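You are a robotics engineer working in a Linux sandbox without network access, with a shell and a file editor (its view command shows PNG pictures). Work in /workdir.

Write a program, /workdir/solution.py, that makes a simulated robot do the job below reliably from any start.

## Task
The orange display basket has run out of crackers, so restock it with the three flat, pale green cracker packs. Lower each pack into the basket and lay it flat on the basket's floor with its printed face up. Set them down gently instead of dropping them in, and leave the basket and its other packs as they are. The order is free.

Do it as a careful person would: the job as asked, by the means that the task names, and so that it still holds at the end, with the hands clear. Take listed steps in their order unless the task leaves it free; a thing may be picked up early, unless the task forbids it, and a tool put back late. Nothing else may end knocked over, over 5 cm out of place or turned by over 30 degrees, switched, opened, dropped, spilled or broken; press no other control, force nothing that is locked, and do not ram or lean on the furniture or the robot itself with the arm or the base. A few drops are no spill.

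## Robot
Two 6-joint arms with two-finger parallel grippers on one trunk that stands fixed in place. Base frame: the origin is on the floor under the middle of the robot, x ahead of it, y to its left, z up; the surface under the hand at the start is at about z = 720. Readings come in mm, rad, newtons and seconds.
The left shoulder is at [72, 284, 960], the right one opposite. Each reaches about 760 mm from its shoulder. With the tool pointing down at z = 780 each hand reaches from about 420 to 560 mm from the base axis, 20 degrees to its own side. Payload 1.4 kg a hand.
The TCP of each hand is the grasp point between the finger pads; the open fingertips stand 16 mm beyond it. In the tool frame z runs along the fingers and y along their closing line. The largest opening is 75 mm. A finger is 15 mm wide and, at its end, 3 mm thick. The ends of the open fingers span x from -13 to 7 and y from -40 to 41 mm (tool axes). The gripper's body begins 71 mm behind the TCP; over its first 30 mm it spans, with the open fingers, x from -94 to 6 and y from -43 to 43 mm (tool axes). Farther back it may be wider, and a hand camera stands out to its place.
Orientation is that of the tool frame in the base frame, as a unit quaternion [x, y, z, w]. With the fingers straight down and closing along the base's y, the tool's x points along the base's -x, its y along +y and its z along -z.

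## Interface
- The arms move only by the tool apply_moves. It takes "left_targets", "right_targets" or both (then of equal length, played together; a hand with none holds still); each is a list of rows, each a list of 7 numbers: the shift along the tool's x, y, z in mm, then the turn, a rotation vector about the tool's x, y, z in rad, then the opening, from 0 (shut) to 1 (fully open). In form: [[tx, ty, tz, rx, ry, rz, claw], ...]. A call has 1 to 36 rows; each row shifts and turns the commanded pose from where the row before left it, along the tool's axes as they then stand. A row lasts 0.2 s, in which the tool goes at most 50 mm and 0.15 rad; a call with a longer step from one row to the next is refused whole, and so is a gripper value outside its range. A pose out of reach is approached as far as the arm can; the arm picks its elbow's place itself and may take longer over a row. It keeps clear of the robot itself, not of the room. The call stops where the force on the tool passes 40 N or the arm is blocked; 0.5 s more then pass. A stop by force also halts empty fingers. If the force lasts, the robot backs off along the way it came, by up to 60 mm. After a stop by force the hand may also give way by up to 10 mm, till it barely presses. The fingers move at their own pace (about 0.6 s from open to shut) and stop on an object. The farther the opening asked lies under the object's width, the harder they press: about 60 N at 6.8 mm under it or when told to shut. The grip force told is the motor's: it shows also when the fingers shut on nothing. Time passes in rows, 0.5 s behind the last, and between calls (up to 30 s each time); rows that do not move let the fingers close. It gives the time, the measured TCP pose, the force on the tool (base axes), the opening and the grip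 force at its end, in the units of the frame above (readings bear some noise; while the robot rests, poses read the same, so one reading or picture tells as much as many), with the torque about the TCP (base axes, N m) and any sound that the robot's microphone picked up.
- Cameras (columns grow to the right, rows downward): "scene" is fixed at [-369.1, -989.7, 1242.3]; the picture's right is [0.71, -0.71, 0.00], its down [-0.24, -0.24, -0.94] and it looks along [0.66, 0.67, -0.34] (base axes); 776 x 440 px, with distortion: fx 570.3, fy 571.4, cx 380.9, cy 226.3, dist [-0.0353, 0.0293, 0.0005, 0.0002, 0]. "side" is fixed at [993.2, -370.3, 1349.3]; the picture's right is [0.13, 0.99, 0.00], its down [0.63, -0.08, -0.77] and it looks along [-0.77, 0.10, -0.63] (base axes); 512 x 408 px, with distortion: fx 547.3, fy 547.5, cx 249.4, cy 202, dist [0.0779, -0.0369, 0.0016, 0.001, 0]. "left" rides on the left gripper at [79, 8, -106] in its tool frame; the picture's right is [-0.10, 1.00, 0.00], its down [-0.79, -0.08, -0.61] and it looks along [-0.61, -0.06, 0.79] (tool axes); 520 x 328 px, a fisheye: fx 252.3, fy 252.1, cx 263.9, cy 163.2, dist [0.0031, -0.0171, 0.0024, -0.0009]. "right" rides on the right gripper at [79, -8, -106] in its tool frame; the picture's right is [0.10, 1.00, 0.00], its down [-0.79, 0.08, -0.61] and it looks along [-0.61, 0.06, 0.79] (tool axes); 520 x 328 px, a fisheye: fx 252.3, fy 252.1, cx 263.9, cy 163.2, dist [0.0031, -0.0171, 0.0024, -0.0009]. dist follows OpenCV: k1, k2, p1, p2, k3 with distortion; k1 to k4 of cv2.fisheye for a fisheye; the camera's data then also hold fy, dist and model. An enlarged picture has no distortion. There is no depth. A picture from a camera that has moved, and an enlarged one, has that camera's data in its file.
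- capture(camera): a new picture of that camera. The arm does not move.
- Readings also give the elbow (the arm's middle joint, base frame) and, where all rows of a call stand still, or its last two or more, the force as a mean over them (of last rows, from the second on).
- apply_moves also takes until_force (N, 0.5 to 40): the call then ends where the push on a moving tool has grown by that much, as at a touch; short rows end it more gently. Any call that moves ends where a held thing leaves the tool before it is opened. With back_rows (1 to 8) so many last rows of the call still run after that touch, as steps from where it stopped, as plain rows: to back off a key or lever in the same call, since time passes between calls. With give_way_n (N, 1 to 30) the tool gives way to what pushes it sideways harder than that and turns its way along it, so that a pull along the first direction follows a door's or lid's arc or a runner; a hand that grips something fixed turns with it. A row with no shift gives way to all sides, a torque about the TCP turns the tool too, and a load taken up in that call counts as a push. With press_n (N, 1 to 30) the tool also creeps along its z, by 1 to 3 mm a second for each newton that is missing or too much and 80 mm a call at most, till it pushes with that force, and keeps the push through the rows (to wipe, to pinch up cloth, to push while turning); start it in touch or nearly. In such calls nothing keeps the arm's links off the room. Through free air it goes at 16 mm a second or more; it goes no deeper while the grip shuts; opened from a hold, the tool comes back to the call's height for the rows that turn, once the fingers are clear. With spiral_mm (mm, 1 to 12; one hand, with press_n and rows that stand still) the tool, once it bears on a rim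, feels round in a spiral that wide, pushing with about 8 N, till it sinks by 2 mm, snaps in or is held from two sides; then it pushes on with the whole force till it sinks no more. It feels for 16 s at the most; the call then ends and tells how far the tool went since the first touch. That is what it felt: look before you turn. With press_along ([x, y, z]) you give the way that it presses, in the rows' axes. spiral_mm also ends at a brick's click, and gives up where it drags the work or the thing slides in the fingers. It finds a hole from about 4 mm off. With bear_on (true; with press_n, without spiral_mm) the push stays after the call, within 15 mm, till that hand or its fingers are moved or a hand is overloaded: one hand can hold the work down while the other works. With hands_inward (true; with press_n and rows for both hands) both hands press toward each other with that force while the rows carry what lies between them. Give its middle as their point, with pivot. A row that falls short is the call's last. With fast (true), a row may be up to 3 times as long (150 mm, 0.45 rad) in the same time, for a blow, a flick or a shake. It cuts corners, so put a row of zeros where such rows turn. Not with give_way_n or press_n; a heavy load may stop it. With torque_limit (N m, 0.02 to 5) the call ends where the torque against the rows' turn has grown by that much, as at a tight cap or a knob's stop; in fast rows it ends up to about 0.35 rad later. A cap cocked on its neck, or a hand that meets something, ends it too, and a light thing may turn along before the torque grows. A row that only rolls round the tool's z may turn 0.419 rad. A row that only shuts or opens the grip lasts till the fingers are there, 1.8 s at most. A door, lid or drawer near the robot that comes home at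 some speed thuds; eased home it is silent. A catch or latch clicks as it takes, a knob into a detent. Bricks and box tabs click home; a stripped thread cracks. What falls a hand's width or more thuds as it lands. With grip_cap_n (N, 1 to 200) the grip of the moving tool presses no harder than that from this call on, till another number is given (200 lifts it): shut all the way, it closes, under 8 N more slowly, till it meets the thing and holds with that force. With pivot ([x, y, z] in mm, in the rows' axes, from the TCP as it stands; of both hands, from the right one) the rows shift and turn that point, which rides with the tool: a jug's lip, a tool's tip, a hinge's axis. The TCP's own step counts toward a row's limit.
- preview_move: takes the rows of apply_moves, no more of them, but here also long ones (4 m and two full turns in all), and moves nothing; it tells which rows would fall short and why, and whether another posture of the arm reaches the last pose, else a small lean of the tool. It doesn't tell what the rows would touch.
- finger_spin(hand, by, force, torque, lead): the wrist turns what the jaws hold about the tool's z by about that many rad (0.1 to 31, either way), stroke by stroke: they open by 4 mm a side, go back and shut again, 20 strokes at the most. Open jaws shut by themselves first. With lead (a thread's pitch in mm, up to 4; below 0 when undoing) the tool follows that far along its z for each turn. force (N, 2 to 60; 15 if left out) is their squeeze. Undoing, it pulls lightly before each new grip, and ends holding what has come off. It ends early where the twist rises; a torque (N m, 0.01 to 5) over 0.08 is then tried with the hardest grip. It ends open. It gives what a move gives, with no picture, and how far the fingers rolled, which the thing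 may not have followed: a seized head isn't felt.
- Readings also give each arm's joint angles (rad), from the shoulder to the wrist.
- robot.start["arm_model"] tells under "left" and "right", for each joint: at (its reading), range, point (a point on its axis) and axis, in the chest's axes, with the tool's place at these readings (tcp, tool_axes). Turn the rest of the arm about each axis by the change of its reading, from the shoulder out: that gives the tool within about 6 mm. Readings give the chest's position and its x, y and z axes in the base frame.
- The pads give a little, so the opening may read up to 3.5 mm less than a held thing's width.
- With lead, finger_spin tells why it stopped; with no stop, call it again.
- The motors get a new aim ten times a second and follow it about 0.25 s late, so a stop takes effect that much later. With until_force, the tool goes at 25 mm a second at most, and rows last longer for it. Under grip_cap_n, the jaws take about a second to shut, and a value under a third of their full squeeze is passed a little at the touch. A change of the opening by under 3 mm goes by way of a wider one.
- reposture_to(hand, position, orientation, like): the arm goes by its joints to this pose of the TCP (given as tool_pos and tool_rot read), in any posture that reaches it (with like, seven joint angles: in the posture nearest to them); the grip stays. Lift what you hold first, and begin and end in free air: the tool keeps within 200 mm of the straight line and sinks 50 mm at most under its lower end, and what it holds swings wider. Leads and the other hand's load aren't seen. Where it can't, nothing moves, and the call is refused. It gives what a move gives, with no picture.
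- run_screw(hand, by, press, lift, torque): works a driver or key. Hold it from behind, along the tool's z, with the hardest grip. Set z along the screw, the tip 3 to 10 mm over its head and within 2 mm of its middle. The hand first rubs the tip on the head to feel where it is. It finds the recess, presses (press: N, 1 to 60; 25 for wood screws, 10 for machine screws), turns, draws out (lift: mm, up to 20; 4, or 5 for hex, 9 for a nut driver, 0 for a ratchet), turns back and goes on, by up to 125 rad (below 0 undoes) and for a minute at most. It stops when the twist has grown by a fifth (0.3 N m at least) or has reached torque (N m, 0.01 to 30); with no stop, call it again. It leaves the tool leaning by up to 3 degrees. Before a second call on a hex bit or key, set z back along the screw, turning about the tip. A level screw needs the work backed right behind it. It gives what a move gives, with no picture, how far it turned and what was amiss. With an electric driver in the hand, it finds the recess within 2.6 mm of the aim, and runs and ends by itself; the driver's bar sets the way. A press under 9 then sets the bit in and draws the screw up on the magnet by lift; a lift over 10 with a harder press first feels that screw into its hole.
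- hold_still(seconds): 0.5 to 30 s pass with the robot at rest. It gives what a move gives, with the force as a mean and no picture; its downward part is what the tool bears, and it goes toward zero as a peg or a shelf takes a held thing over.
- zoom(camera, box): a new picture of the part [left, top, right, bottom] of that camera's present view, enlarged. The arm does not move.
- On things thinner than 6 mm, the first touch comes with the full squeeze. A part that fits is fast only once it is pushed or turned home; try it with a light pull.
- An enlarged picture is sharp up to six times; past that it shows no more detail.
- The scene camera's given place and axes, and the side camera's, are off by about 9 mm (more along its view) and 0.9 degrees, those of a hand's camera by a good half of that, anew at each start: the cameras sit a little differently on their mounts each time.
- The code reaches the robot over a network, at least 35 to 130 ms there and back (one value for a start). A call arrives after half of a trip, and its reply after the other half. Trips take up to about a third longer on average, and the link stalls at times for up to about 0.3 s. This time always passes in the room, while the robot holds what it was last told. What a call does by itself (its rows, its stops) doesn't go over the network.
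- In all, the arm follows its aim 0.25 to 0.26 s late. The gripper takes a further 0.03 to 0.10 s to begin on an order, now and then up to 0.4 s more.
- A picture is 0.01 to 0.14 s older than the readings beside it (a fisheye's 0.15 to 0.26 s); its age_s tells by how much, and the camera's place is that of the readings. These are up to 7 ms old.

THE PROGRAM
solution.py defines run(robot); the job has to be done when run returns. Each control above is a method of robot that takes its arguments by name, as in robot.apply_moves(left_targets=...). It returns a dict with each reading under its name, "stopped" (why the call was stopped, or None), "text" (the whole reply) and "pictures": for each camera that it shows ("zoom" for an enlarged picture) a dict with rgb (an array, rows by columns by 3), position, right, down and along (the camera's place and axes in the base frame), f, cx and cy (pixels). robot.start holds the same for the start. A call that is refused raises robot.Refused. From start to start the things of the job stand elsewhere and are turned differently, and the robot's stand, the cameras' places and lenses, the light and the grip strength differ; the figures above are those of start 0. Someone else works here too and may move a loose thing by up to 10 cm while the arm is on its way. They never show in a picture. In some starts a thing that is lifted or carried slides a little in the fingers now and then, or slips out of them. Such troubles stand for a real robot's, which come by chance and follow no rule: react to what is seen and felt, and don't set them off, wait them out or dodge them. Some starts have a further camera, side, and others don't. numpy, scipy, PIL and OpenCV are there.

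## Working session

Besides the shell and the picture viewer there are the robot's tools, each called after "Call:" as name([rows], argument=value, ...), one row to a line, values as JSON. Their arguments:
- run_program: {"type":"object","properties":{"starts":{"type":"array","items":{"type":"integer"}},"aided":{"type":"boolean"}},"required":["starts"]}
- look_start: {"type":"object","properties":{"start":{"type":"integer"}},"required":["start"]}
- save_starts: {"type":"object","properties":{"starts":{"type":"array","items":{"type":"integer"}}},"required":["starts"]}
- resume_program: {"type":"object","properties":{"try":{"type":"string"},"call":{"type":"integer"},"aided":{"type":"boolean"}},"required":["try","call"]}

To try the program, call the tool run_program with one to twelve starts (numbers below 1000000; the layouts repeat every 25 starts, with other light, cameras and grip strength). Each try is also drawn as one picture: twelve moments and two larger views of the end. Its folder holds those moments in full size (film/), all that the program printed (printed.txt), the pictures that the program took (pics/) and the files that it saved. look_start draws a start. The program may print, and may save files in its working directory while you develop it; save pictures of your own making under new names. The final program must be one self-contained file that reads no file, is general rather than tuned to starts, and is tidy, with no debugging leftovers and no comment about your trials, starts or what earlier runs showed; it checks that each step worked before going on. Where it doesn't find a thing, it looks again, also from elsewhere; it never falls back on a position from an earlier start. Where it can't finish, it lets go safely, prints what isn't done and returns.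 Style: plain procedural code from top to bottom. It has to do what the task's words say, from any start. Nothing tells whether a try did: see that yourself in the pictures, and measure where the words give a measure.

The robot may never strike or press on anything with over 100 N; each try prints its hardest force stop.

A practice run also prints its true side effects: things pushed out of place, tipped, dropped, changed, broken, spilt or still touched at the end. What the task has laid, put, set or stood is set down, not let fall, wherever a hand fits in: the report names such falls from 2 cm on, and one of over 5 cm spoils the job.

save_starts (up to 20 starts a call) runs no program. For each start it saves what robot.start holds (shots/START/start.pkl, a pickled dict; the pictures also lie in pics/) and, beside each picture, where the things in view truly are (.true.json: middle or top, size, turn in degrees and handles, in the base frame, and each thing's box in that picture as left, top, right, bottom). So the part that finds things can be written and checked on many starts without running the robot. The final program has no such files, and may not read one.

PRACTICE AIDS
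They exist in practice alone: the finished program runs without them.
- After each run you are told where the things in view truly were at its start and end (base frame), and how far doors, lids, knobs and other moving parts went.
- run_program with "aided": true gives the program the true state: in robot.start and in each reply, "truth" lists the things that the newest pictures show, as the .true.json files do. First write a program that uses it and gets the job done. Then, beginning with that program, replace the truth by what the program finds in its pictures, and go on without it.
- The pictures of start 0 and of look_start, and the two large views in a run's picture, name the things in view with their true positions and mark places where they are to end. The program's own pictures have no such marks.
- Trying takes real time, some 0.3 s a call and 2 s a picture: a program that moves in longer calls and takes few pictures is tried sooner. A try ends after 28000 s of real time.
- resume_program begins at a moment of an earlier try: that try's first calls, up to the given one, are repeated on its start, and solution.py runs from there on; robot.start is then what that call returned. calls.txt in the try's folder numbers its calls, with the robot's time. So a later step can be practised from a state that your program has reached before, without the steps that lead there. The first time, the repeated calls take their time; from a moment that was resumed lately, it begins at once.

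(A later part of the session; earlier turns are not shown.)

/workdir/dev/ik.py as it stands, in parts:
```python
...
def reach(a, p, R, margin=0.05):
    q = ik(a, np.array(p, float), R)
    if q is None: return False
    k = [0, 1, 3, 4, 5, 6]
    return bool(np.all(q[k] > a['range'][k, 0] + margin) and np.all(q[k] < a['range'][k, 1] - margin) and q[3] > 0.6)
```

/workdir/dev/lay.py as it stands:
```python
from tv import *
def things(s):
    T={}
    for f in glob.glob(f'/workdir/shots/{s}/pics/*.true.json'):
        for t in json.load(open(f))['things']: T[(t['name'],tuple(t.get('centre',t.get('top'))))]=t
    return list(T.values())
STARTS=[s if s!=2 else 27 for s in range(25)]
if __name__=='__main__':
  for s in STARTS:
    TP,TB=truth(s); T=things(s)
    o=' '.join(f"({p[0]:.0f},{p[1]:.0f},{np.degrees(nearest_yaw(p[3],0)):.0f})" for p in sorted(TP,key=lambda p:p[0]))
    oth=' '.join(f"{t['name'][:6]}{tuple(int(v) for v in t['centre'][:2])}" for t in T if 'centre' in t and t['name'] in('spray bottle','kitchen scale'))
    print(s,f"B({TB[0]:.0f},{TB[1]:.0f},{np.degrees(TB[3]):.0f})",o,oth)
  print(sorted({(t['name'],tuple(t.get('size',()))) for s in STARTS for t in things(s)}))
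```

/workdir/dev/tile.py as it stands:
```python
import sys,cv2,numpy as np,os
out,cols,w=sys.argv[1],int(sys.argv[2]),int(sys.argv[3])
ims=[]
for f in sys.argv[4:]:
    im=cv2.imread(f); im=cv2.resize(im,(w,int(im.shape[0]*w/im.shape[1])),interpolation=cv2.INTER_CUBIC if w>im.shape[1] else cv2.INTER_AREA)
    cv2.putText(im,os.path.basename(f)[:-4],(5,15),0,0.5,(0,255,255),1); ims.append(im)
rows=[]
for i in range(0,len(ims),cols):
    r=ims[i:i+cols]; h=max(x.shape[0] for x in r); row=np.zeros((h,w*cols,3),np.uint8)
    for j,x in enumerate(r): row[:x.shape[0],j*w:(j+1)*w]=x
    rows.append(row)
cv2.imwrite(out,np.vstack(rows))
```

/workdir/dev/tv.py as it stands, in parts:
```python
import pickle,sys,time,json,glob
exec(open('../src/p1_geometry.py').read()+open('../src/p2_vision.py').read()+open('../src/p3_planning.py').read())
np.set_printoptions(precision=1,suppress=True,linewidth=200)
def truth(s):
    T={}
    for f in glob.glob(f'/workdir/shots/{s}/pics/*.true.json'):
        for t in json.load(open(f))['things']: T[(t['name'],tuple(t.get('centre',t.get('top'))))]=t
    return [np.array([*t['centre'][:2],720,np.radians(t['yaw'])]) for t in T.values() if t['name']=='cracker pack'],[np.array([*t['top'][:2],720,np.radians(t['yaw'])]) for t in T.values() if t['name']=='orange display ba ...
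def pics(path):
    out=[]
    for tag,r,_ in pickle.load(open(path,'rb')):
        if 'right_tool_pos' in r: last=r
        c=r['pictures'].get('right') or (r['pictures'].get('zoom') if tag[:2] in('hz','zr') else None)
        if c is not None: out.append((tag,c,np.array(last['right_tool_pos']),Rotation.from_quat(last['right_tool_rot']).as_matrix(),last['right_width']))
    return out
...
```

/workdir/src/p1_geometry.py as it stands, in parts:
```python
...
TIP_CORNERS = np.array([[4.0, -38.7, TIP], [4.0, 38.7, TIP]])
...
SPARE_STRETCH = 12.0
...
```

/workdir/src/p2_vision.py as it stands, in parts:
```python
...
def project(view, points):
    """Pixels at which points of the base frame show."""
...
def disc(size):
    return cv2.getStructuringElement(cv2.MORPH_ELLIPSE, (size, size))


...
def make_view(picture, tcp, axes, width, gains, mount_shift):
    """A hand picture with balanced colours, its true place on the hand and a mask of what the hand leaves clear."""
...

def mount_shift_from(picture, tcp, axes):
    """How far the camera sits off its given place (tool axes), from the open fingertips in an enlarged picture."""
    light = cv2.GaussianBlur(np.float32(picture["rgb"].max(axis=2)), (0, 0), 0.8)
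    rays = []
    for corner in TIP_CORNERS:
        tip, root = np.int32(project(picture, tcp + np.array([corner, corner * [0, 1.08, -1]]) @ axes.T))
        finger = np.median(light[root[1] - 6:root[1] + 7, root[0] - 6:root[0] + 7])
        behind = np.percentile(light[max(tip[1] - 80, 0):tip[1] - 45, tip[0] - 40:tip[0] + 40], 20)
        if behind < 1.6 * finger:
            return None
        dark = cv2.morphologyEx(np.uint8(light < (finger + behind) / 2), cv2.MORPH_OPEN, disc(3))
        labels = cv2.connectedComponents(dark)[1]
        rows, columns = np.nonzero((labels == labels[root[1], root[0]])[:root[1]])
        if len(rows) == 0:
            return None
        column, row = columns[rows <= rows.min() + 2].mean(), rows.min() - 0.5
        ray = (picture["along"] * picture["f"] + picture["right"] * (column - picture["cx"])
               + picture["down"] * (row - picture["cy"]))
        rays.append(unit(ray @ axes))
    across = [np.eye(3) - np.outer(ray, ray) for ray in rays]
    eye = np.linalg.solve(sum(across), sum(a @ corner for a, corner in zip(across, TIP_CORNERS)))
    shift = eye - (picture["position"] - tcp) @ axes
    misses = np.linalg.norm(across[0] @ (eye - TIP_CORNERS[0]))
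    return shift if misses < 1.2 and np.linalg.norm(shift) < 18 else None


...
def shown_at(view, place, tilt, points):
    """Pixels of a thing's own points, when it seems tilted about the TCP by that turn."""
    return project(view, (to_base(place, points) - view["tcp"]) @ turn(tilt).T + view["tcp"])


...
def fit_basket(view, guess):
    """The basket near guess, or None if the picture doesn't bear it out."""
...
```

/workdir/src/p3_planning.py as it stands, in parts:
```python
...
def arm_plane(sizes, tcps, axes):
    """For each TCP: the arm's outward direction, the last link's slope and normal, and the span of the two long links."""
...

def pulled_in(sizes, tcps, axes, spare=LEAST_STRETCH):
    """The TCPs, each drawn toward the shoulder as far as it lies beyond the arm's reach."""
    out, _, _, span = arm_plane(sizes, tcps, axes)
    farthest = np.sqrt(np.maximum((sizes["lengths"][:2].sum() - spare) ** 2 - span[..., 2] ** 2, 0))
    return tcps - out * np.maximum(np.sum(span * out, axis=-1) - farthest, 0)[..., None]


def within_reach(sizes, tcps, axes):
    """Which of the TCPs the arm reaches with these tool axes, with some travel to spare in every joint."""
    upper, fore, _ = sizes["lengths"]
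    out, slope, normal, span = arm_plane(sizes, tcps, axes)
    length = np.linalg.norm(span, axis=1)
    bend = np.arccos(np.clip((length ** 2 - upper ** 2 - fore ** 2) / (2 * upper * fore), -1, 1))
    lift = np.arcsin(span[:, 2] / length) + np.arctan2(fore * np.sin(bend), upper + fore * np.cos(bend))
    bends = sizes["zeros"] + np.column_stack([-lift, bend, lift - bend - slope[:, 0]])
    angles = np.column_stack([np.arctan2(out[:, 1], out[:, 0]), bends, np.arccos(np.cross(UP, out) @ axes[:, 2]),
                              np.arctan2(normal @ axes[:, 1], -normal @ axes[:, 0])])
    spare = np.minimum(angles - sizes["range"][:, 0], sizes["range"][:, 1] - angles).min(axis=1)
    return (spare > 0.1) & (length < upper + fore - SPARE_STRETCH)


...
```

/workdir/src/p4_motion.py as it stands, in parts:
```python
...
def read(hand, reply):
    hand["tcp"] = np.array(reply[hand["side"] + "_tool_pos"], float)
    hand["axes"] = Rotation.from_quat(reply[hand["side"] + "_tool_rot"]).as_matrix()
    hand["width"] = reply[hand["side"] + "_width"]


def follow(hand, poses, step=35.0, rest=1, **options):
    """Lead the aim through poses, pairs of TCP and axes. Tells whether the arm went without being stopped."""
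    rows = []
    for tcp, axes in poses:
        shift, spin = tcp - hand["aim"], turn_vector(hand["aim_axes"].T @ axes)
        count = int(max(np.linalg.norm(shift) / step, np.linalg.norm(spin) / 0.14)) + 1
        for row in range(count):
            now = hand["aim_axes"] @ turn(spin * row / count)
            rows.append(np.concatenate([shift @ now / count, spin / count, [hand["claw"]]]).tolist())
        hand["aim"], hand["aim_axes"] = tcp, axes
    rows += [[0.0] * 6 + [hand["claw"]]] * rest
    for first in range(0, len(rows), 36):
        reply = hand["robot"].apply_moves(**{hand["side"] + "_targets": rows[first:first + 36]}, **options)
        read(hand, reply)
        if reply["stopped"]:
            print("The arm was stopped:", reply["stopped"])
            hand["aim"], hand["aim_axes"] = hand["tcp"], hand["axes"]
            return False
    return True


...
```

Call:
run_program(starts=[21,13,11,14,3,19], aided=true)

```text
start 21: the program ran to its end; ended at 17 s after 16 calls; force stops 0; side effects: none; picture: runs/006_start21/film.png
truly, at the start (base frame, mm): cracker pack middle [453.0, -512.0, 725.0], turned 101.0 degrees; orange display basket top [529.0, -111.0, 726.0], turned 6.0 degrees; cracker pack middle [602.0, -383.0, 725.0], turned -144.0 degrees; cracker pack middle [622.0, -496.0, 725.0], turned -170.0 degrees; sandwich biscuit pack middle [409.0, -17.0, 753.0], turned 5.0 degrees; sandwich biscuit pack middle [413.0, -32.0, 753.0], turned 5.0 degrees; sandwich biscuit pack middle [413.0, -48.0, 753.0], turned 5.0 degrees; sandwich biscuit pack middle [413.0, -64.0, 753.0], turned 5.0 degrees; sandwich biscuit pack middle [415.0, -79.0, 753.0], turned 5.0 degrees; sandwich biscuit pack middle [414.0,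 -95.0, 753.0], turned 5.0 degrees; sandwich biscuit pack middle [416.0, -110.0, 753.0], turned 5.0 degrees; sandwich biscuit pack middle [422.0, -126.0, 753.0], turned 5.0 degrees; sandwich biscuit pack middle [423.0, -141.0, 753.0], turned 5.0 degrees; sandwich biscuit pack middle [421.0, -157.0, 753.0], turned 5.0 degrees; sandwich biscuit pack middle [425.0, -172.0, 753.0], turned 5.0 degrees; tea biscuit pack middle [400.0, -262.0, 759.0], turned 6.0 degrees
truly, at the end (base frame, mm): cracker pack middle [453.0, -512.0, 725.0], turned 101.0 degrees; orange display basket top [529.0, -111.0, 726.0], turned 6.0 degrees; cracker pack middle [602.0, -383.0, 725.0], turned -144.0 degrees; cracker pack middle [622.0, -496.0, 725.0], turned -170.0 degrees; display basket middle [528.0, -105.0, 802.0], turned 6.0 degrees; sandwich biscuit pack middle [422.0, -126.0, 753.0], turned 5.0 degrees; sandwich biscuit pack middle [416.0, -110.0, 753.0], turned 5.0 degrees; sandwich biscuit pack middle [423.0, -141.0, 753.0], turned 5.0 degrees; sandwich biscuit pack middle [414.0, -95.0, 753.0], turned 5.0 degrees; sandwich biscuit pack middle [421.0, -157.0, 753.0], turned 5.0 degrees; sandwich biscuit pack middle [415.0, -79.0, 753.0], turned 5.0 degrees; sandwich biscuit pack middle [425.0, -172.0, 753.0], turned 5.0 degrees; sandwich biscuit pack middle [413.0, -64.0, 753.0], turned 5.0 degrees; sandwich biscuit pack middle [425.0, -188.0, 753.0], turned 5.0 degrees; sandwich biscuit pack middle [413.0, -48.0, 753.0], turned 5.0 degrees; sandwich biscuit pack middle [440.0, -202.0, 753.0], turned 5.0 degrees
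[5 6s] None
[8 8s] None
[10 12s] [ 523.1 -108.7  723.2    6.4] 0.72
[12 15s] [ 443.8 -132.8  975.6] [-48.3  51.7  10.6] [ 527.7 -114.3  728.     6.4] 0.79
[14 16s] [ 440.7 -117.3  973.2] [-21.5 -57.2   8.2] [ 525.2 -106.6  726.8    6.4] 0.78
[16 17s] [ 445.6 -121.3  973.2] [-3.5 11.   8.2] [ 525.4 -107.9  727.6    6.4] 0.8

start 13: the program ran to its end; ended at 28 s after 16 calls; force stops 0; side effects: none; picture: runs/006_start13/film.png
truly, at the start (base frame, mm): cracker pack middle [353.0, -436.0, 725.0], turned 42.0 degrees; orange display basket top [413.0, -84.0, 726.0], turned -6.0 degrees; cracker pack middle [460.0, -390.0, 725.0], turned -90.0 degrees; cracker pack middle [631.0, -396.0, 725.0], turned -116.0 degrees; sandwich biscuit pack middle [310.0, -13.0, 753.0], turned -8.0 degrees; sandwich biscuit pack middle [314.0, 3.0, 753.0], turned -8.0 degrees; sandwich biscuit pack middle [309.0, -28.0, 753.0], turned -8.0 degrees; sandwich biscuit pack middle [318.0, 18.0, 753.0], turned -8.0 degrees; sandwich biscuit pack middle [305.0, -43.0, 753.0], turned -8.0 degrees; sandwich biscuit pack middle [317.0, 34.0, 753.0], turned -8.0 degrees; sandwich biscuit pack middle [304.0, -59.0, 753.0], turned -7.0 degrees; sandwich biscuit pack middle [306.0, -75.0, 753.0], turned -8.0 degrees; sandwich biscuit pack middle [304.0, -90.0, 753.0], turned -7.0 degrees; sandwich biscuit pack middle [298.0, -105.0, 753.0], turned -8.0 degrees; sandwich biscuit pack middle [299.0, -121.0, 753.0], turned -8.0 degrees; sandwich biscuit pack middle [295.0, -136.0, 753.0], turned -8.0 degrees
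truly, at the end (base frame, mm): cracker pack middle [353.0, -436.0, 725.0], turned 42.0 degrees; orange display basket top [413.0, -84.0, 726.0], turned -6.0 degrees; cracker pack middle [460.0, -390.0, 725.0], turned -90.0 degrees; cracker pack middle [631.0, -396.0, 725.0], turned -116.0 degrees; display basket middle [414.0, -78.0, 802.0], turned -6.0 degrees; sandwich biscuit pack middle [304.0, -90.0, 753.0], turned -7.0 degrees; sandwich biscuit pack middle [298.0, -105.0, 753.0], turned -8.0 degrees; sandwich biscuit pack middle [306.0, -75.0, 753.0], turned -8.0 degrees; sandwich biscuit pack middle [299.0, -121.0, 753.0], turned -8.0 degrees; sandwich biscuit pack middle [295.0, -136.0, 753.0], turned -8.0 degrees; sandwich biscuit pack middle [304.0, -59.0, 753.0], turned -7.0 degrees; tea biscuit pack middle [353.0, -189.0, 759.0], turned -6.0 degrees; sandwich biscuit pack middle [307.0, -153.0, 753.0], turned -8.0 degrees; sandwich biscuit pack middle [305.0, -43.0, 753.0], turned -8.0 degrees; sandwich biscuit pack middle [301.0, -168.0, 753.0], turned -8.0 degrees; sandwich biscuit pack middle [309.0, -28.0, 753.0], turned -8.0 degrees
truly, parts that move: basket lid turns from 0 (shut) to 180 (open) degrees: 180 at the start, 180 to 180 on the way, 180 at the end; spray bottle trigger turns from 0 (shut) to 20 (open) degrees: -0 at the start, -0 to -0 on the way, -0 at the end
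[5 8s] None
[8 10s] None
[10 14s] [422.1 -84.3 722.   -0.1] 0.67
[12 19s] [ 410.5 -152.7  960.9] [ 0.3  0.6 -4.1] [424.3 -86.5 718.5  -0.1] 0.75
[14 24s] [391.6 -22.4 960.5] [ 1.2 -0.5 -4.5] [413.2 -87.5 718.4  -0.1] 0.73
[16 28s] [ 355.9 -105.1  961.7] [ 0.6 -0.1 -3.3] [422.1 -82.2 722.6  -0.1] 0.64

start 11: the program ran to its end; ended at 20 s after 16 calls; force stops 0; side effects: none; picture: runs/006_start11/film.png
truly, at the start (base frame, mm): cracker pack middle [449.0, -371.0, 725.0], turned -159.0 degrees; orange display basket top [549.0, -70.0, 726.0], turned -90.0 degrees; cracker pack middle [560.0, -390.0, 725.0], turned -90.0 degrees; cracker pack middle [659.0, -377.0, 725.0], turned -114.0 degrees; tea biscuit pack middle [438.0, -21.0, 759.0], turned -90.0 degrees; tea biscuit pack middle [413.0, 74.0, 759.0], turned -90.0 degrees; tea biscuit pack middle [425.0, 74.0, 759.0], turned -90.0 degrees; tea biscuit pack middle [437.0, 74.0, 759.0], turned -90.0 degrees; sandwich biscuit pack middle [453.0, 33.0, 753.0], turned -92.0 degrees; sandwich biscuit pack middle [469.0, 28.0, 753.0], turned -91.0 degrees; sandwich biscuit pack middle [484.0, 42.0, 753.0], turned -92.0 degrees; sandwich biscuit pack middle [500.0, 40.0, 753.0], turned -91.0 degrees; sandwich biscuit pack middle [515.0, 42.0, 753.0], turned -91.0 degrees; sandwich biscuit pack middle [531.0, 38.0, 753.0], turned -91.0 degrees; sandwich biscuit pack middle [547.0, 38.0, 753.0], turned -91.0 degrees; display basket middle [555.0, -70.0, 802.0], turned -90.0 degrees
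truly, at the end (base frame, mm): cracker pack middle [449.0, -371.0, 725.0], turned -159.0 degrees; orange display basket top [549.0, -70.0, 726.0], turned -90.0 degrees; cracker pack middle [560.0, -390.0, 725.0], turned -90.0 degrees; cracker pack middle [659.0, -377.0, 725.0], turned -114.0 degrees; display basket middle [555.0, -70.0, 802.0], turned -90.0 degrees; tea biscuit pack middle [438.0, -21.0, 759.0], turned -90.0 degrees; sandwich biscuit pack middle [469.0, 28.0, 753.0], turned -91.0 degrees; sandwich biscuit pack middle [453.0, 33.0, 753.0], turned -92.0 degrees; sandwich biscuit pack middle [484.0, 42.0, 753.0], turned -92.0 degrees; sandwich biscuit pack middle [500.0, 40.0, 753.0], turned -91.0 degrees; sandwich biscuit pack middle [515.0, 42.0, 753.0], turned -91.0 degrees; sandwich biscuit pack middle [531.0, 38.0, 753.0], turned -91.0 degrees; sandwich biscuit pack middle [547.0, 38.0, 753.0], turned -91.0 degrees; tea biscuit pack middle [437.0, 74.0, 759.0], turned -90.0 degrees; tea biscuit pack middle [425.0, 74.0, 759.0], turned -90.0 degrees; tea biscuit pack middle [413.0, 74.0, 759.0], turned -90.0 degrees
truly, parts that move: basket lid turns from 0 (shut) to 180 (open) degrees: 180 at the start, 180 to 180 on the way, 180 at the end
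[5 8s] None
[8 10s] None
[10 14s] [545.7 -66.5 728.3   4.7] 0.68
[12 17s] [ 454.4 -102.7  974. ] [-27.2  55.4   9. ] [546.7 -72.3 726.5   4.7] 0.74
[14 19s] [453.6 -79.7 975.6] [  2.6 -41.5  10.6] [544.8 -68.9 728.4   4.7] 0.71
[16 20s] [458.8 -83.6 973.8] [21.1 23.8  8.8] [546.6 -73.5 728.    4.7] 0.71

start 14: the program ran to its end; ended at 18 s after 16 calls; force stops 0; side effects: none; picture: runs/006_start14/film.png
truly, at the start (base frame, mm): cracker pack middle [455.0, -516.0, 725.0], turned 111.0 degrees; orange display basket top [535.0, -78.0, 726.0], turned 177.0 degrees; cracker pack middle [440.0, -369.0, 725.0], turned 30.0 degrees; cracker pack middle [708.0, -364.0, 725.0], turned 108.0 degrees; display basket middle [535.0, -84.0, 802.0], turned 177.0 degrees; crisp bag middle [455.0, 209.0, 741.0], turned -89.0 degrees; tea biscuit pack middle [589.0, 31.0, 759.0], turned 177.0 degrees; sandwich biscuit pack middle [637.0, -2.0, 753.0], turned 176.0 degrees; sandwich biscuit pack middle [644.0, -65.0, 753.0], turned 176.0 degrees; sandwich biscuit pack middle [643.0, -80.0, 753.0], turned 176.0 degrees; sandwich biscuit pack middle [642.0, 13.0, 753.0], turned 176.0 degrees; sandwich biscuit pack middle [647.0, -34.0, 753.0], turned 176.0 degrees; sandwich biscuit pack middle [649.0, -49.0, 753.0], turned 176.0 degrees; sandwich biscuit pack middle [650.0, -18.0, 753.0], turned 176.0 degrees; sandwich biscuit pack middle [646.0, -96.0, 753.0], turned 176.0 degrees; sandwich biscuit pack middle [643.0, -127.0, 753.0], turned 176.0 degrees
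truly, at the end (base frame, mm): cracker pack middle [455.0, -516.0, 725.0], turned 111.0 degrees; orange display basket top [535.0, -78.0, 726.0], turned 177.0 degrees; cracker pack middle [440.0, -369.0, 725.0], turned 30.0 degrees; cracker pack middle [708.0, -364.0, 725.0], turned 108.0 degrees; display basket middle [535.0, -84.0, 802.0], turned 177.0 degrees; crisp bag middle [417.0, 358.0, 741.0], turned 3.0 degrees; tea biscuit pack middle [589.0, 31.0, 759.0], turned 177.0 degrees; sandwich biscuit pack middle [643.0, -127.0, 753.0], turned 176.0 degrees; sandwich biscuit pack middle [643.0, -80.0, 753.0], turned 176.0 degrees; sandwich biscuit pack middle [646.0, -96.0, 753.0], turned 176.0 degrees; sandwich biscuit pack middle [643.0, -143.0, 753.0], turned 176.0 degrees; sandwich biscuit pack middle [646.0, -112.0, 753.0], turned 176.0 degrees; sandwich biscuit pack middle [640.0, -158.0, 753.0], turned 176.0 degrees; sandwich biscuit pack middle [644.0, -65.0, 753.0], turned 176.0 degrees; sandwich biscuit pack middle [637.0, -174.0, 753.0], turned 176.0 degrees; crisp bag middle [455.0, 209.0, 741.0], turned -89.0 degrees
truly, parts that move: basket lid turns from 0 (shut) to 180 (open) degrees: 180 at the start, 180 to 180 on the way, 180 at the end; spray bottle trigger turns from 0 (shut) to 20 (open) degrees: -0 at the start, -0 to -0 on the way, -0 at the end
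[5 7s] None
[8 9s] None
[10 13s] [539.4 -77.1 713.6   3.1] 0.63
[12 15s] [ 436.5 -113.7  976.3] [-47.6  50.4  11.3] [538.  -77.9 710.5   3.1] 0.65
[14 16s] [436.1 -97.  975.3] [-17.4 -53.8  10.3] [533.7 -80.3 711.1   3.2] 0.59
[16 18s] [ 439.2 -101.7  973.7] [-1.1 11.4  8.7] [535.7 -78.6 711.4   3.2] 0.6

start 3: the program ran to its end; ended at 26 s after 16 calls; force stops 0; side effects: none; picture: runs/006_start3/film.png
truly, at the start (base frame, mm): cracker pack middle [347.0, -379.0, 725.0], turned -106.0 degrees; orange display basket top [407.0, -57.0, 726.0], turned 178.0 degrees; cracker pack middle [461.0, -364.0, 725.0], turned 163.0 degrees; cracker pack middle [480.0, -506.0, 725.0], turned 109.0 degrees; display basket middle [407.0, -63.0, 802.0], turned 178.0 degrees; tea biscuit pack middle [459.0, 52.0, 759.0], turned 178.0 degrees; sandwich biscuit pack middle [508.0, 20.0, 753.0], turned 177.0 degrees; sandwich biscuit pack middle [515.0, -58.0, 753.0], turned 177.0 degrees; sandwich biscuit pack middle [516.0, -42.0, 753.0], turned 177.0 degrees; sandwich biscuit pack middle [519.0, -11.0, 753.0], turned 177.0 degrees; sandwich biscuit pack middle [518.0, -74.0, 753.0], turned 177.0 degrees; sandwich biscuit pack middle [520.0, -27.0, 753.0], turned 177.0 degrees; sandwich biscuit pack middle [515.0, -105.0, 753.0], turned 177.0 degrees; sandwich biscuit pack middle [519.0, -89.0, 753.0], turned 177.0 degrees; sandwich biscuit pack middle [513.0, 36.0, 753.0], turned 177.0 degrees; sandwich biscuit pack middle [521.0, 4.0, 753.0], turned 177.0 degrees
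truly, at the end (base frame, mm): cracker pack middle [347.0, -379.0, 725.0], turned -106.0 degrees; orange display basket top [407.0, -57.0, 726.0], turned 178.0 degrees; cracker pack middle [461.0, -364.0, 725.0], turned 163.0 degrees; cracker pack middle [480.0, -506.0, 725.0], turned 109.0 degrees; display basket middle [407.0, -63.0, 802.0], turned 178.0 degrees; crisp bag middle [367.0, 358.0, 741.0], turned 3.0 degrees; sandwich biscuit pack middle [515.0, -105.0, 753.0], turned 177.0 degrees; sandwich biscuit pack middle [515.0, -58.0, 753.0], turned 177.0 degrees; tea biscuit pack middle [459.0, 52.0, 759.0], turned 178.0 degrees; sandwich biscuit pack middle [518.0, -74.0, 753.0], turned 177.0 degrees; sandwich biscuit pack middle [519.0, -89.0, 753.0], turned 177.0 degrees; sandwich biscuit pack middle [515.0, -120.0, 753.0], turned 177.0 degrees; sandwich biscuit pack middle [513.0, -136.0, 753.0], turned 177.0 degrees; sandwich biscuit pack middle [516.0, -42.0, 753.0], turned 177.0 degrees; sandwich biscuit pack middle [510.0, -151.0, 753.0], turned 176.0 degrees; sandwich biscuit pack middle [520.0, -27.0, 753.0], turned 177.0 degrees
truly, parts that move: spray bottle trigger turns from 0 (shut) to 20 (open) degrees: -0 at the start, -0 to -0 on the way, -0 at the end
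[5 6s] None
[8 9s] [-5.7 -6.   8.5]
[10 12s] [416.3 -61.6 716.1   3.1] 0.63
[12 17s] [ 404.7 -130.8  960.8] [ 0.3 -0.2 -4.2] [420.1 -50.3 721.    3.1] 0.7
[14 22s] [385.1  -0.6 959.8] [ 0.5 -1.4 -5.2] [406.7 -48.8 720.2   3.1] 0.74
[16 25s] [348.8 -81.1 962.4] [-0.6  1.2 -2.6] [406.8 -63.6 714.4   3.1] 0.68

start 19: the program ran to its end; ended at 20 s after 16 calls; force stops 0; side effects: none; picture: runs/006_start19/film.png
truly, at the start (base frame, mm): cracker pack middle [358.0, -519.0, 725.0], turned 102.0 degrees; orange display basket top [494.0, -100.0, 726.0], turned 1.0 degrees; cracker pack middle [453.0, -375.0, 725.0], turned -148.0 degrees; cracker pack middle [496.0, -495.0, 725.0], turned 97.0 degrees; sandwich biscuit pack middle [383.0, -41.0, 753.0], turned -1.0 degrees; sandwich biscuit pack middle [385.0, -26.0, 753.0], turned -1.0 degrees; sandwich biscuit pack middle [387.0, -10.0, 753.0], turned -1.0 degrees; sandwich biscuit pack middle [384.0, 6.0, 753.0], turned -1.0 degrees; sandwich biscuit pack middle [384.0, -57.0, 753.0], turned -1.0 degrees; sandwich biscuit pack middle [381.0, -73.0, 753.0], turned -1.0 degrees; sandwich biscuit pack middle [382.0, -88.0, 753.0], turned -1.0 degrees; sandwich biscuit pack middle [386.0, -104.0, 753.0], turned -1.0 degrees; sandwich biscuit pack middle [386.0, -119.0, 753.0], turned -1.0 degrees; sandwich biscuit pack middle [382.0, -135.0, 753.0], turned -1.0 degrees; sandwich biscuit pack middle [385.0, -150.0, 753.0], turned -1.0 degrees; tea biscuit pack middle [351.0, -237.0, 759.0], turned 1.0 degrees
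truly, at the end (base frame, mm): cracker pack middle [358.0, -519.0, 725.0], turned 102.0 degrees; orange display basket top [494.0, -100.0, 726.0], turned 1.0 degrees; cracker pack middle [453.0, -375.0, 725.0], turned -148.0 degrees; cracker pack middle [496.0, -495.0, 725.0], turned 97.0 degrees; display basket middle [494.0, -94.0, 802.0], turned 1.0 degrees; sandwich biscuit pack middle [386.0, -119.0, 753.0], turned -1.0 degrees; sandwich biscuit pack middle [386.0, -104.0, 753.0], turned -1.0 degrees; sandwich biscuit pack middle [382.0, -135.0, 753.0], turned -1.0 degrees; sandwich biscuit pack middle [382.0, -88.0, 753.0], turned -1.0 degrees; sandwich biscuit pack middle [385.0, -150.0, 753.0], turned -1.0 degrees; sandwich biscuit pack middle [381.0, -73.0, 753.0], turned -1.0 degrees; sandwich biscuit pack middle [383.0, -166.0, 753.0], turned -1.0 degrees; sandwich biscuit pack middle [384.0, -57.0, 753.0], turned -1.0 degrees; sandwich biscuit pack middle [397.0, -182.0, 753.0], turned -1.0 degrees; tea biscuit pack middle [447.0, -212.0, 759.0], turned 1.0 degrees; sandwich biscuit pack middle [383.0, -41.0, 753.0], turned -1.0 degrees
truly, parts that move: spray bottle trigger turns from 0 (shut) to 20 (open) degrees: -0 at the start, -0 to -0 on the way, -0 at the end
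[5 7s] [-7.6  2.3  2.8]
[8 9s] [-7.8  2.4  3.1]
[10 13s] [496.2 -88.  721.2  -0. ] 0.71
[12 16s] [ 445.2 -125.9  972.7] [-36.3  32.3   7.7] [500.8 -96.4 723.6  -0. ] 0.82
[14 18s] [ 439.7 -103.7  972.6] [ -9.1 -69.4   7.6] [497.4 -89.7 722.8  -0. ] 0.79
[16 20s] [ 443.4 -107.4  970.9] [14.1  1.3  5.9] [498.4 -91.  723.1  -0. ] 0.81
```

```bash
cd /workdir/dev && python3 - <<'E'
import pickle,numpy as np
log,kept=pickle.load(open('../runs/006_start21/log.pkl','rb'))
for i,(n,k,r) in enumerate(log):
    if n=='apply_moves' and i>5:
        print(i,len(k['right_targets']),r['time'],r['right_tool_pos'],r['right_joint angles'],r['stopped'],'|',r['text'].split('chest axes')[1][60:])
print(r.keys())
E
python3 tile.py a.png 4 380 ../runs/006_start{21,13,11,14}/pics/*zoom.png
```

```text
6 7 8.1 [436.6, -442.5, 982.9] [-0.344, 0.567, 0.0, 1.066, 1.368, 1.529, -0.339] None | 
9 14 11.7 [398.6, -101.2, 981.0] [0.496, 0.557, 0.0, 1.093, 1.398, 1.611, 0.492] None | 
11 14 14.6 [443.8, -132.8, 975.6] [0.426, 0.759, 0.0, 0.782, 1.529, 1.567, -0.157] None | 
13 22 16.1 [440.7, -117.3, 973.2] [0.428, 0.78, 0.0, 0.757, 1.532, 1.564, 0.159] None | 
15 13 17.3 [445.6, -121.3, 973.2] [0.428, 0.787, 0.0, 0.742, 1.531, 1.562, 0.033] None | 
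dict_keys(['stopped', 'text', 'taken', 'truth', 'pictures'])
```

View /workdir/dev/a.png

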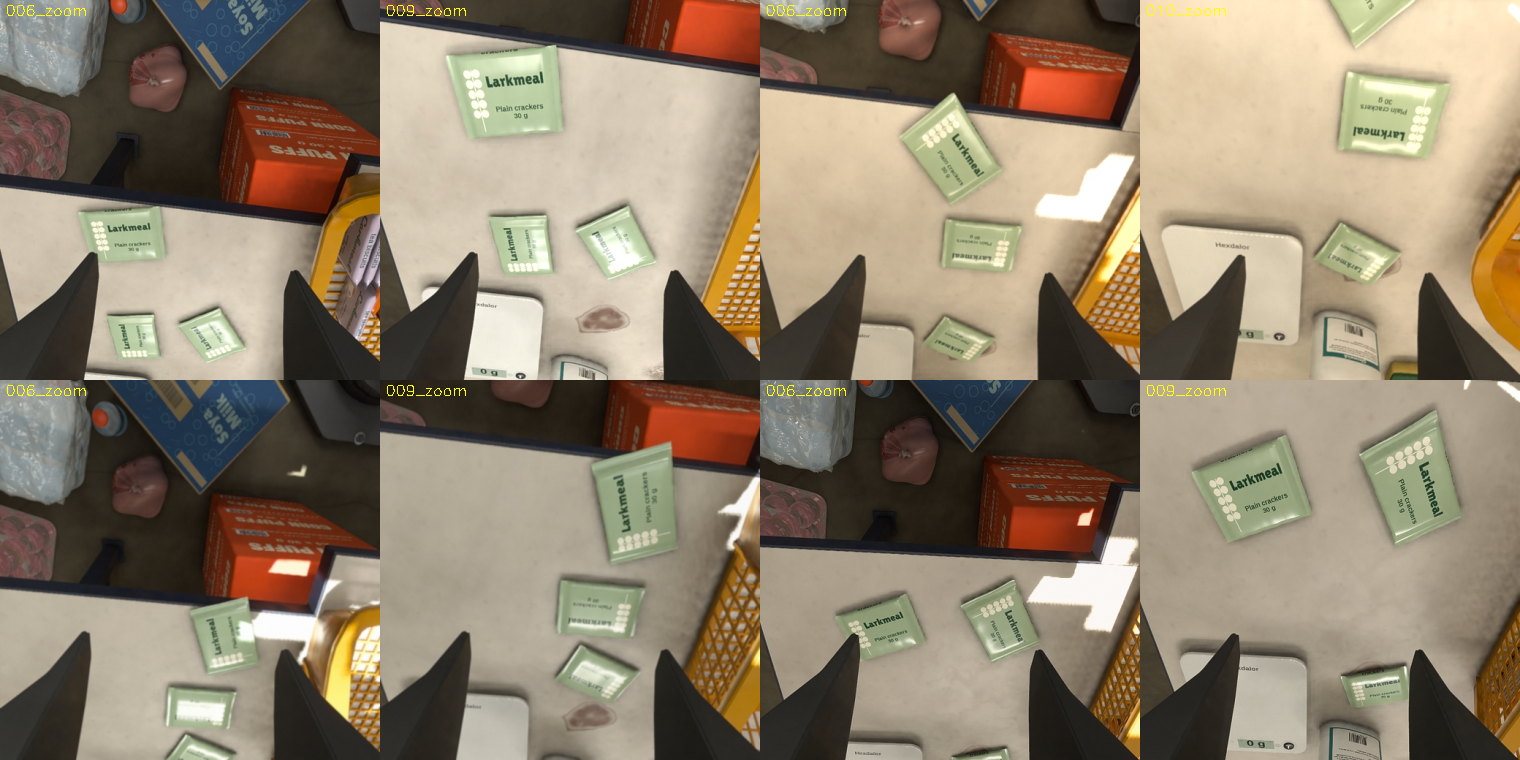

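```bash
cd /workdir/dev && cat > lg.py <<'E'
from lay import *
def load(path):
    log,kept=pickle.load(open(path+'/log.pkl','rb')); out={}
    for i,(n,k,r) in enumerate(log):
        if 'right_tool_pos' in r: last=r
        c=r.get('pictures',{}).get('right') or r.get('pictures',{}).get('zoom')
        if c is not None: out[i]=(c,np.array(last['right_tool_pos']),Rotation.from_quat(last['right_tool_rot']).as_matrix(),last['right_width'])
    return log,kept,out
E
python3 - <<'E'
from lg import *
log,kept,P=load('../runs/006_start21')
print(log[11][2]['text'][-900:]); print(log[11][2].keys())
src=open('../src/p2_vision.py').read().replace('    return shift if misses','    return shift,misses #').replace('            return None\n        dark','            return ("dark",finger,behind)\n        dark')
exec(src)
for s in (21,13,11,14,3,19):
    log,kept,P=load(f'../runs/006_start{s}')
    print(s,[mount_shift_from(*P[i][:3]) for t,i,_ in kept if t=='tips'], P[[i for t,i,_ in kept if t=='tips'][0]][0]['f'])
E
cat ../runs/006_start21/calls.txt | cut -c1-200
```

```text
left_tool_pos: [299.9, 303.0, 992.0]
left_tool_rot: [-0.003, 1.0, -0.001, 0.001]
left_force: [0.6, -0.6, -0.2]
left_ft_torque: [0.06, -0.04, 0.04]
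left_width: 75.0
left_grasp_force: 0.0
left_joint angles: [-0.012, 0.044, 0.0, 1.733, 1.363, 1.569, -0.007]
left_elbow: [92.1, 300.7, 1224.9]
right_tool_pos: [443.8, -132.8, 975.6]
right_tool_rot: [-0.287, 0.957, 0.007, 0.035]
right_force: [-2.2, -1.3, -0.7]
right_ft_torque: [0.01, -0.01, 0.0]
right_width: 74.9
right_grasp_force: 0.1
right_joint angles: [0.426, 0.759, 0.0, 0.782, 1.529, 1.567, -0.157]
right_elbow: [244.4, -217.2, 1150.1]
right hand out of reach, approached as far as the arm can: row 6 (row 6: joint 4 at its end (1 is at the shoulder); short by 12.0 mm and 0.122 rad)
right joints allow a turn about the tool's z of: [2.269, -1.92]
chest position: [-0.0, 0.0, 960.0]
chest axes: [[1.0, 0.0, 0.0], [0.0, 1.0, 0.0], [0.0, 0.0, 1.0]]
dict_keys(['stopped', 'text', 'time', 'left_tool_pos', 'left_tool_rot', 'left_force', 'left_ft_torque', 'left_width', 'left_grasp_force', 'left_joint angles', 'left_elbow', 'right_tool_pos', 'right_tool_rot', 'right_force', 'right_ft_torque', 'right_width', 'right_grasp_force', 'right_joint angles', 'right_elbow', 'right hand out of reach, approached as far as the arm can', "right joints allow a turn about the tool's z of", 'chest position', 'chest axes', 'truth', 'pictures'])
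21 [('dark', np.float32(33.526497), np.float32(30.77502)), (array([-28.8,  14.6,  39.8]), np.float64(3.4290086565538647))] 487.8
13 [(array([-39.7,  -5.1,  41.5]), np.float64(13.507696446350907)), (array([-25.6,  15.6,  39. ]), np.float64(1.9962489272967936))] 487.8
11 [('dark', np.float32(51.21158), np.float32(33.823277)), (array([-38. ,  -3.3,  35.1]), np.float64(14.03638313818028))] 487.8
14 [(array([-44.5,   4.9,  57. ]), np.float64(7.064177908670609)), (array([-26.5,  16.5,  35.7]), np.float64(3.0426886616290254))] 487.8
3 [(array([-28.4, -11.6,  34.2]), np.float64(5.497924319151089)), (array([-5.7, -6. ,  8.5]), np.float64(0.09500781376296225))] 487.8
19 [(array([-7.6,  2.3,  2.8]), np.float64(0.14136012505315496)), (array([-7.8,  2.4,  3.1]), np.float64(0.021980043737866148))] 487.8
1 1.4 s apply_moves
2 4.6 s apply_moves
3 5.8 s apply_moves
4 5.9 s capture
5 6.0 s zoom
6 8.1 s apply_moves
7 8.1 s capture
8 8.2 s zoom
9 11.7 s apply_moves
10 11.8 s capture
11 14.6 s apply_moves
12 14.6 s capture
13 16.1 s apply_moves
14 16.2 s capture
15 17.3 s apply_moves
16 17.4 s capture
```

```bash
cd /workdir && python3 - <<'E'
s=open('src/p2_vision.py').read()
a=s.index('def mount_shift_from'); b=s.index('        column, row = columns')
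s=s[:a]+'''def mount_shift_from(pictures, tcp, axes):
    """How far the camera sits off its given place (tool axes), or None if the open fingertips aren't clear.

    The pictures are enlarged ones from different places, so that only the fingers are dark in all of them.
    """
    picture = pictures[-1]
    light = cv2.GaussianBlur(np.float32(np.max([each["rgb"] for each in pictures], axis=(0, 3))), (0, 0), 0.8)
    rays = []
    for corner in TIP_CORNERS:
        column, row = np.int32(project(picture, tcp + axes @ corner))
        at_tip, at_finger = [np.s_[top:top + 60, max(column - 45, 0):column + 45] for top in (row - 50, row + 70)]
        finger, behind = np.percentile(light[at_finger], 15), np.median(light[at_tip])
        dark = cv2.morphologyEx(np.uint8(light < 0.55 * finger + 0.45 * behind), cv2.MORPH_OPEN, disc(3))
        labels = cv2.connectedComponents(dark)[1]
        rows, columns = np.nonzero(labels == np.bincount(labels[at_finger].ravel(), dark[at_finger].ravel()).argmax())
'''+s[b:]
s=s.replace('misses < 1.2 and np.linalg.norm(shift) < 18','misses < 0.6 and np.linalg.norm(shift) < 25')
open('src/p2_vision.py','w').write(s)

s=open('src/p3_planning.py').read()
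a=s.index('def pulled_in'); b=s.index('def within_reach')
s=s[:a]+s[b:]
s=s.replace('def within_reach(sizes, tcps, axes):','def within_reach(sizes, tcps, axes, spare=0.1):')
s=s.replace('''    spare = np.minimum(angles - sizes["range"][:, 0], sizes["range"][:, 1] - angles).min(axis=1)
    return (spare > 0.1) & (length < upper + fore - SPARE_STRETCH)
''','''    travel = np.minimum(angles - sizes["range"][:, 0], sizes["range"][:, 1] - angles).min(axis=1)
    return (travel > spare) & (bend > 0.2 + 2 * spare)


def pulled_in(sizes, tcps, axes):
    """The TCPs, each drawn toward the shoulder as far as it lies beyond the arm's reach."""
    drawn = np.array(tcps, float, ndmin=2)
    inward = -arm_plane(sizes, drawn, axes)[0]
    beyond = np.ones(len(drawn), bool)
    for _ in range(40):
        beyond[beyond] = ~within_reach(sizes, drawn[beyond], axes, spare=0.03)
        if not beyond.any():
            break
        drawn[beyond] += 4 * inward[beyond]
    return drawn.reshape(np.shape(tcps))
''')
open('src/p3_planning.py','w').write(s)
s=open('src/p4_motion.py').read()
s=s.replace('''        if reply["stopped"]:
            print("The arm was stopped:", reply["stopped"])''','''        if reply["stopped"] or "out of reach" in reply["text"]:
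            print("The arm didn't get to its aim:", reply["stopped"] or "it is out of reach")''')
open('src/p4_motion.py','w').write(s)
E
cd dev; python3 - <<'E'
from lg import *
ims=[]
for s in (21,13,11,14,3,19):
    log,kept,P=load(f'../runs/006_start{s}'); TP,TB=truth(s)
    Z=[P[i] for t,i,_ in kept if t=='tips']
    sh=mount_shift_from([z[0] for z in Z],*Z[-1][1:3])
    print(s,sh,[mount_shift_from([z[0]],*z[1:3]) for z in Z])
    gains=[x for t,i,x in kept if t=='cal'][0][0]; row=[]
    for t,i,f in kept:
        if t=='basket':
            v=make_view(*P[i],gains,sh); f=fit_basket(v,f['place'])
            print('   ',(f['place']-TB)[:3],np.degrees(f['tilt'][:2]),round(f['overlap'],2))
            xs,ys=np.meshgrid(np.arange(-190,190),np.arange(150,-150,-1)); px=shown_at(v,f['place'],f['tilt'],np.stack([xs,ys,xs*0+6],-1))
            row.append(cv2.remap(np.uint8(v['colour'])[:,:,::-1]*v['clear'][...,None],np.float32(px),None,cv2.INTER_LINEAR))
    ims.append(np.hstack(row))
cv2.imwrite('a.png',np.vstack(ims))
E
```

```text
21 [-7.5  2.7 11.3] [None, None]
    [ 2.3  5.5 -7.2] [-0.6  1.1] 0.73
    [ 4.3  3.1 -2.7] [0.1 1.8] 0.79
    [ 2.7  9.6 -3.6] [-1.   1.5] 0.78
    [ 3.   9.  -2.7] [-0.9  1.6] 0.8
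13 [-2.5  2.5  5.5] [None, None]
    [12.8  2.2 -2.8] [-0.7  1.6] 0.65
    [11.   0.5 -6.8] [-0.5  2.4] 0.75
    [ 4.3 -5.3 -6.7] [ 0.9 -0.4] 0.73
    [10.3  5.  -2.8] [-1.1  1.8] 0.63
11 [-4.6  1.8  5. ] [None, None]
    [1.8 6.1 4.2] [ 2.5 -2. ] 0.68
    [2.1 1.2 2.1] [ 2.9 -2. ] 0.74
    [1.4 5.2 4.8] [ 2.8 -1.8] 0.71
    [ 2.6 -0.7  3.8] [ 3.5 -2. ] 0.71
14 None [None, None]Traceback (most recent call last):
  File "<stdin>", line 11, in <module>
  File "<string>", line 225, in make_view
ValueError: matmul: Input operand 1 does not have enough dimensions (has 0, gufunc core with signature (n?,k),(k,m?)->(n?,m?) requires 1)
```

View /workdir/dev/a.png

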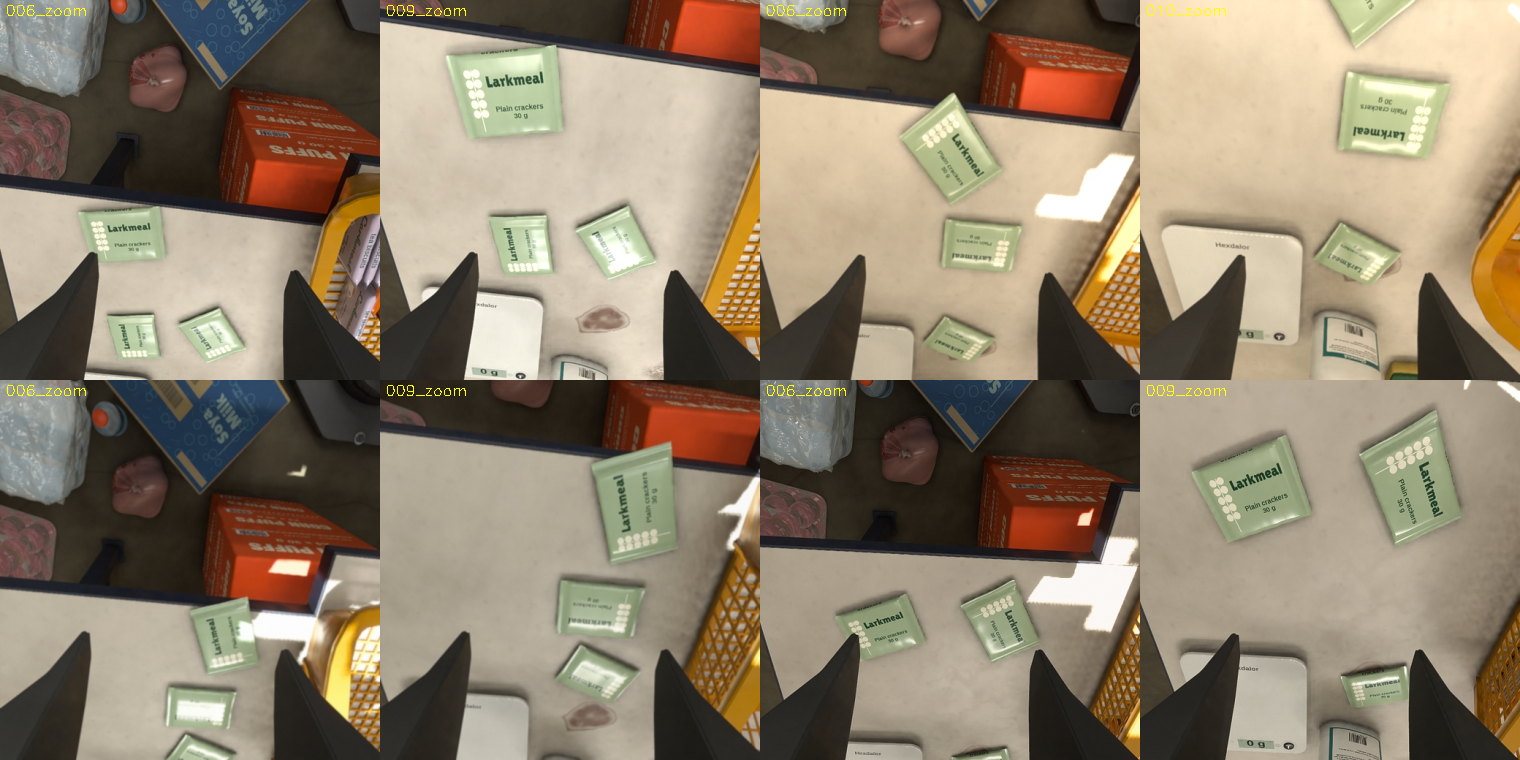

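```bash
cd /workdir/dev; python3 - <<'E'
from lg import *
ims=[]
src=open('../src/p2_vision.py').read().replace('        ray = (picture["along"]','        D.append((dark,column,row,finger,behind,project(picture, tcp + axes @ corner)))\n        ray = (picture["along"]').replace('    return shift if misses','    return shift,misses #')
exec(src)
for s in (21,13,14):
    log,kept,P=load(f'../runs/006_start{s}')
    Z=[P[i] for t,i,_ in kept if t=='tips']; row=[]
    for zz in (Z[1:],Z):
        D=[]; print(s,mount_shift_from([z[0] for z in zz],*Z[-1][1:3]),[np.array([*d[1:5],*d[5]]) for d in D],[(z[0]['cx'],z[0]['cy'],z[0]['f']) for z in zz])
        for d in D:
            im=np.dstack([255-d[0]*255]*3).copy(); cv2.circle(im,(int(d[1]),int(d[2])),5,(0,0,255)); cv2.circle(im,tuple(np.int32(d[5])),5,(255,0,0)); row.append(cv2.resize(im,(300,300)))
    ims.append(np.hstack(row))
for p in pics('../runs/005_start13/log.pkl'):
    if p[0][:2]=='hz': D=[]; print(mount_shift_from([p[1]],p[2],p[3]),[np.array([*d[1:5],*d[5]]) for d in D],p[1]['cx'],p[1]['cy'],p[1]['f'])
cv2.imwrite('a.png',np.vstack(ims))
E
```

```text
21 (array([-28.7,  14.6,  39.7]), np.float64(3.34560486697785)) [array([  0.4, 299.5,  52.3, 214.5, 132.9, 348.5]), array([403.2, 369.5,  34.8, 207. , 396.6, 370.4])] [(262.4, 410.6, 487.8)]
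21 (array([-7.5,  2.7, 11.3]), np.float64(0.08924530889054398)) [array([111.3, 344.5,  52.7, 215.3, 132.9, 348.5]), array([403.2, 369.5,  34.8, 210.1, 396.6, 370.4])] [(262.4, 410.6, 487.8), (262.4, 410.6, 487.8)]
13 (array([-25.6,  15.6,  39. ]), np.float64(1.9966308693502657)) [array([  0.4, 317.5,  54.2, 217.3, 133.9, 347.3]), array([395.1, 372.5,  38.4, 201.9, 397. , 370. ])] [(262.4, 410.6, 487.8)]
13 (array([-2.5,  2.5,  5.5]), np.float64(0.055844974772326014)) [array([120.2, 348.5,  54.6, 217.3, 133.9, 347.3]), array([395.1, 372.5,  38.4, 204.3, 397. , 370. ])] [(262.4, 410.6, 487.8), (262.4, 410.6, 487.8)]
14 (array([-26.4,  16.5,  35.6]), np.float64(2.953420088391105)) [array([  0.4, 306.5,  39.5, 168.8, 131.2, 350.5]), array([381.7, 368.5,  29.7, 167.2, 392.9, 372.2])] [(262.4, 410.6, 487.8)]
14 (array([-23.5,  16.5,  36.5]), np.float64(0.029290191788962545)) [array([  0.4, 336.5,  41.4, 169.9, 131.2, 350.5]), array([381.7, 368.5,  29.9, 167.2, 392.9, 372.2])] [(262.4, 410.6, 487.8), (262.4, 410.6, 487.8)]
(array([ 1. , -0.4, -2.3]), np.float64(0.40161676979384164)) [array([129.8, 349.5,  70.9, 206.6, 126.3, 351.9]), array([390.6, 374.5,  51.2, 213.9, 391.8, 374.5])] 256.7 413.1 493.2
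(array([-427214.2, -165888.9,  701336. ]), np.float64(3.269270721794944)) [array([129.8, 349.5,  59.9, 166.6, 124.8, 353.7]), array([129.8, 349.5,  47. , 191.4, 389. , 375.8])] 256.7 413.1 493.2
```

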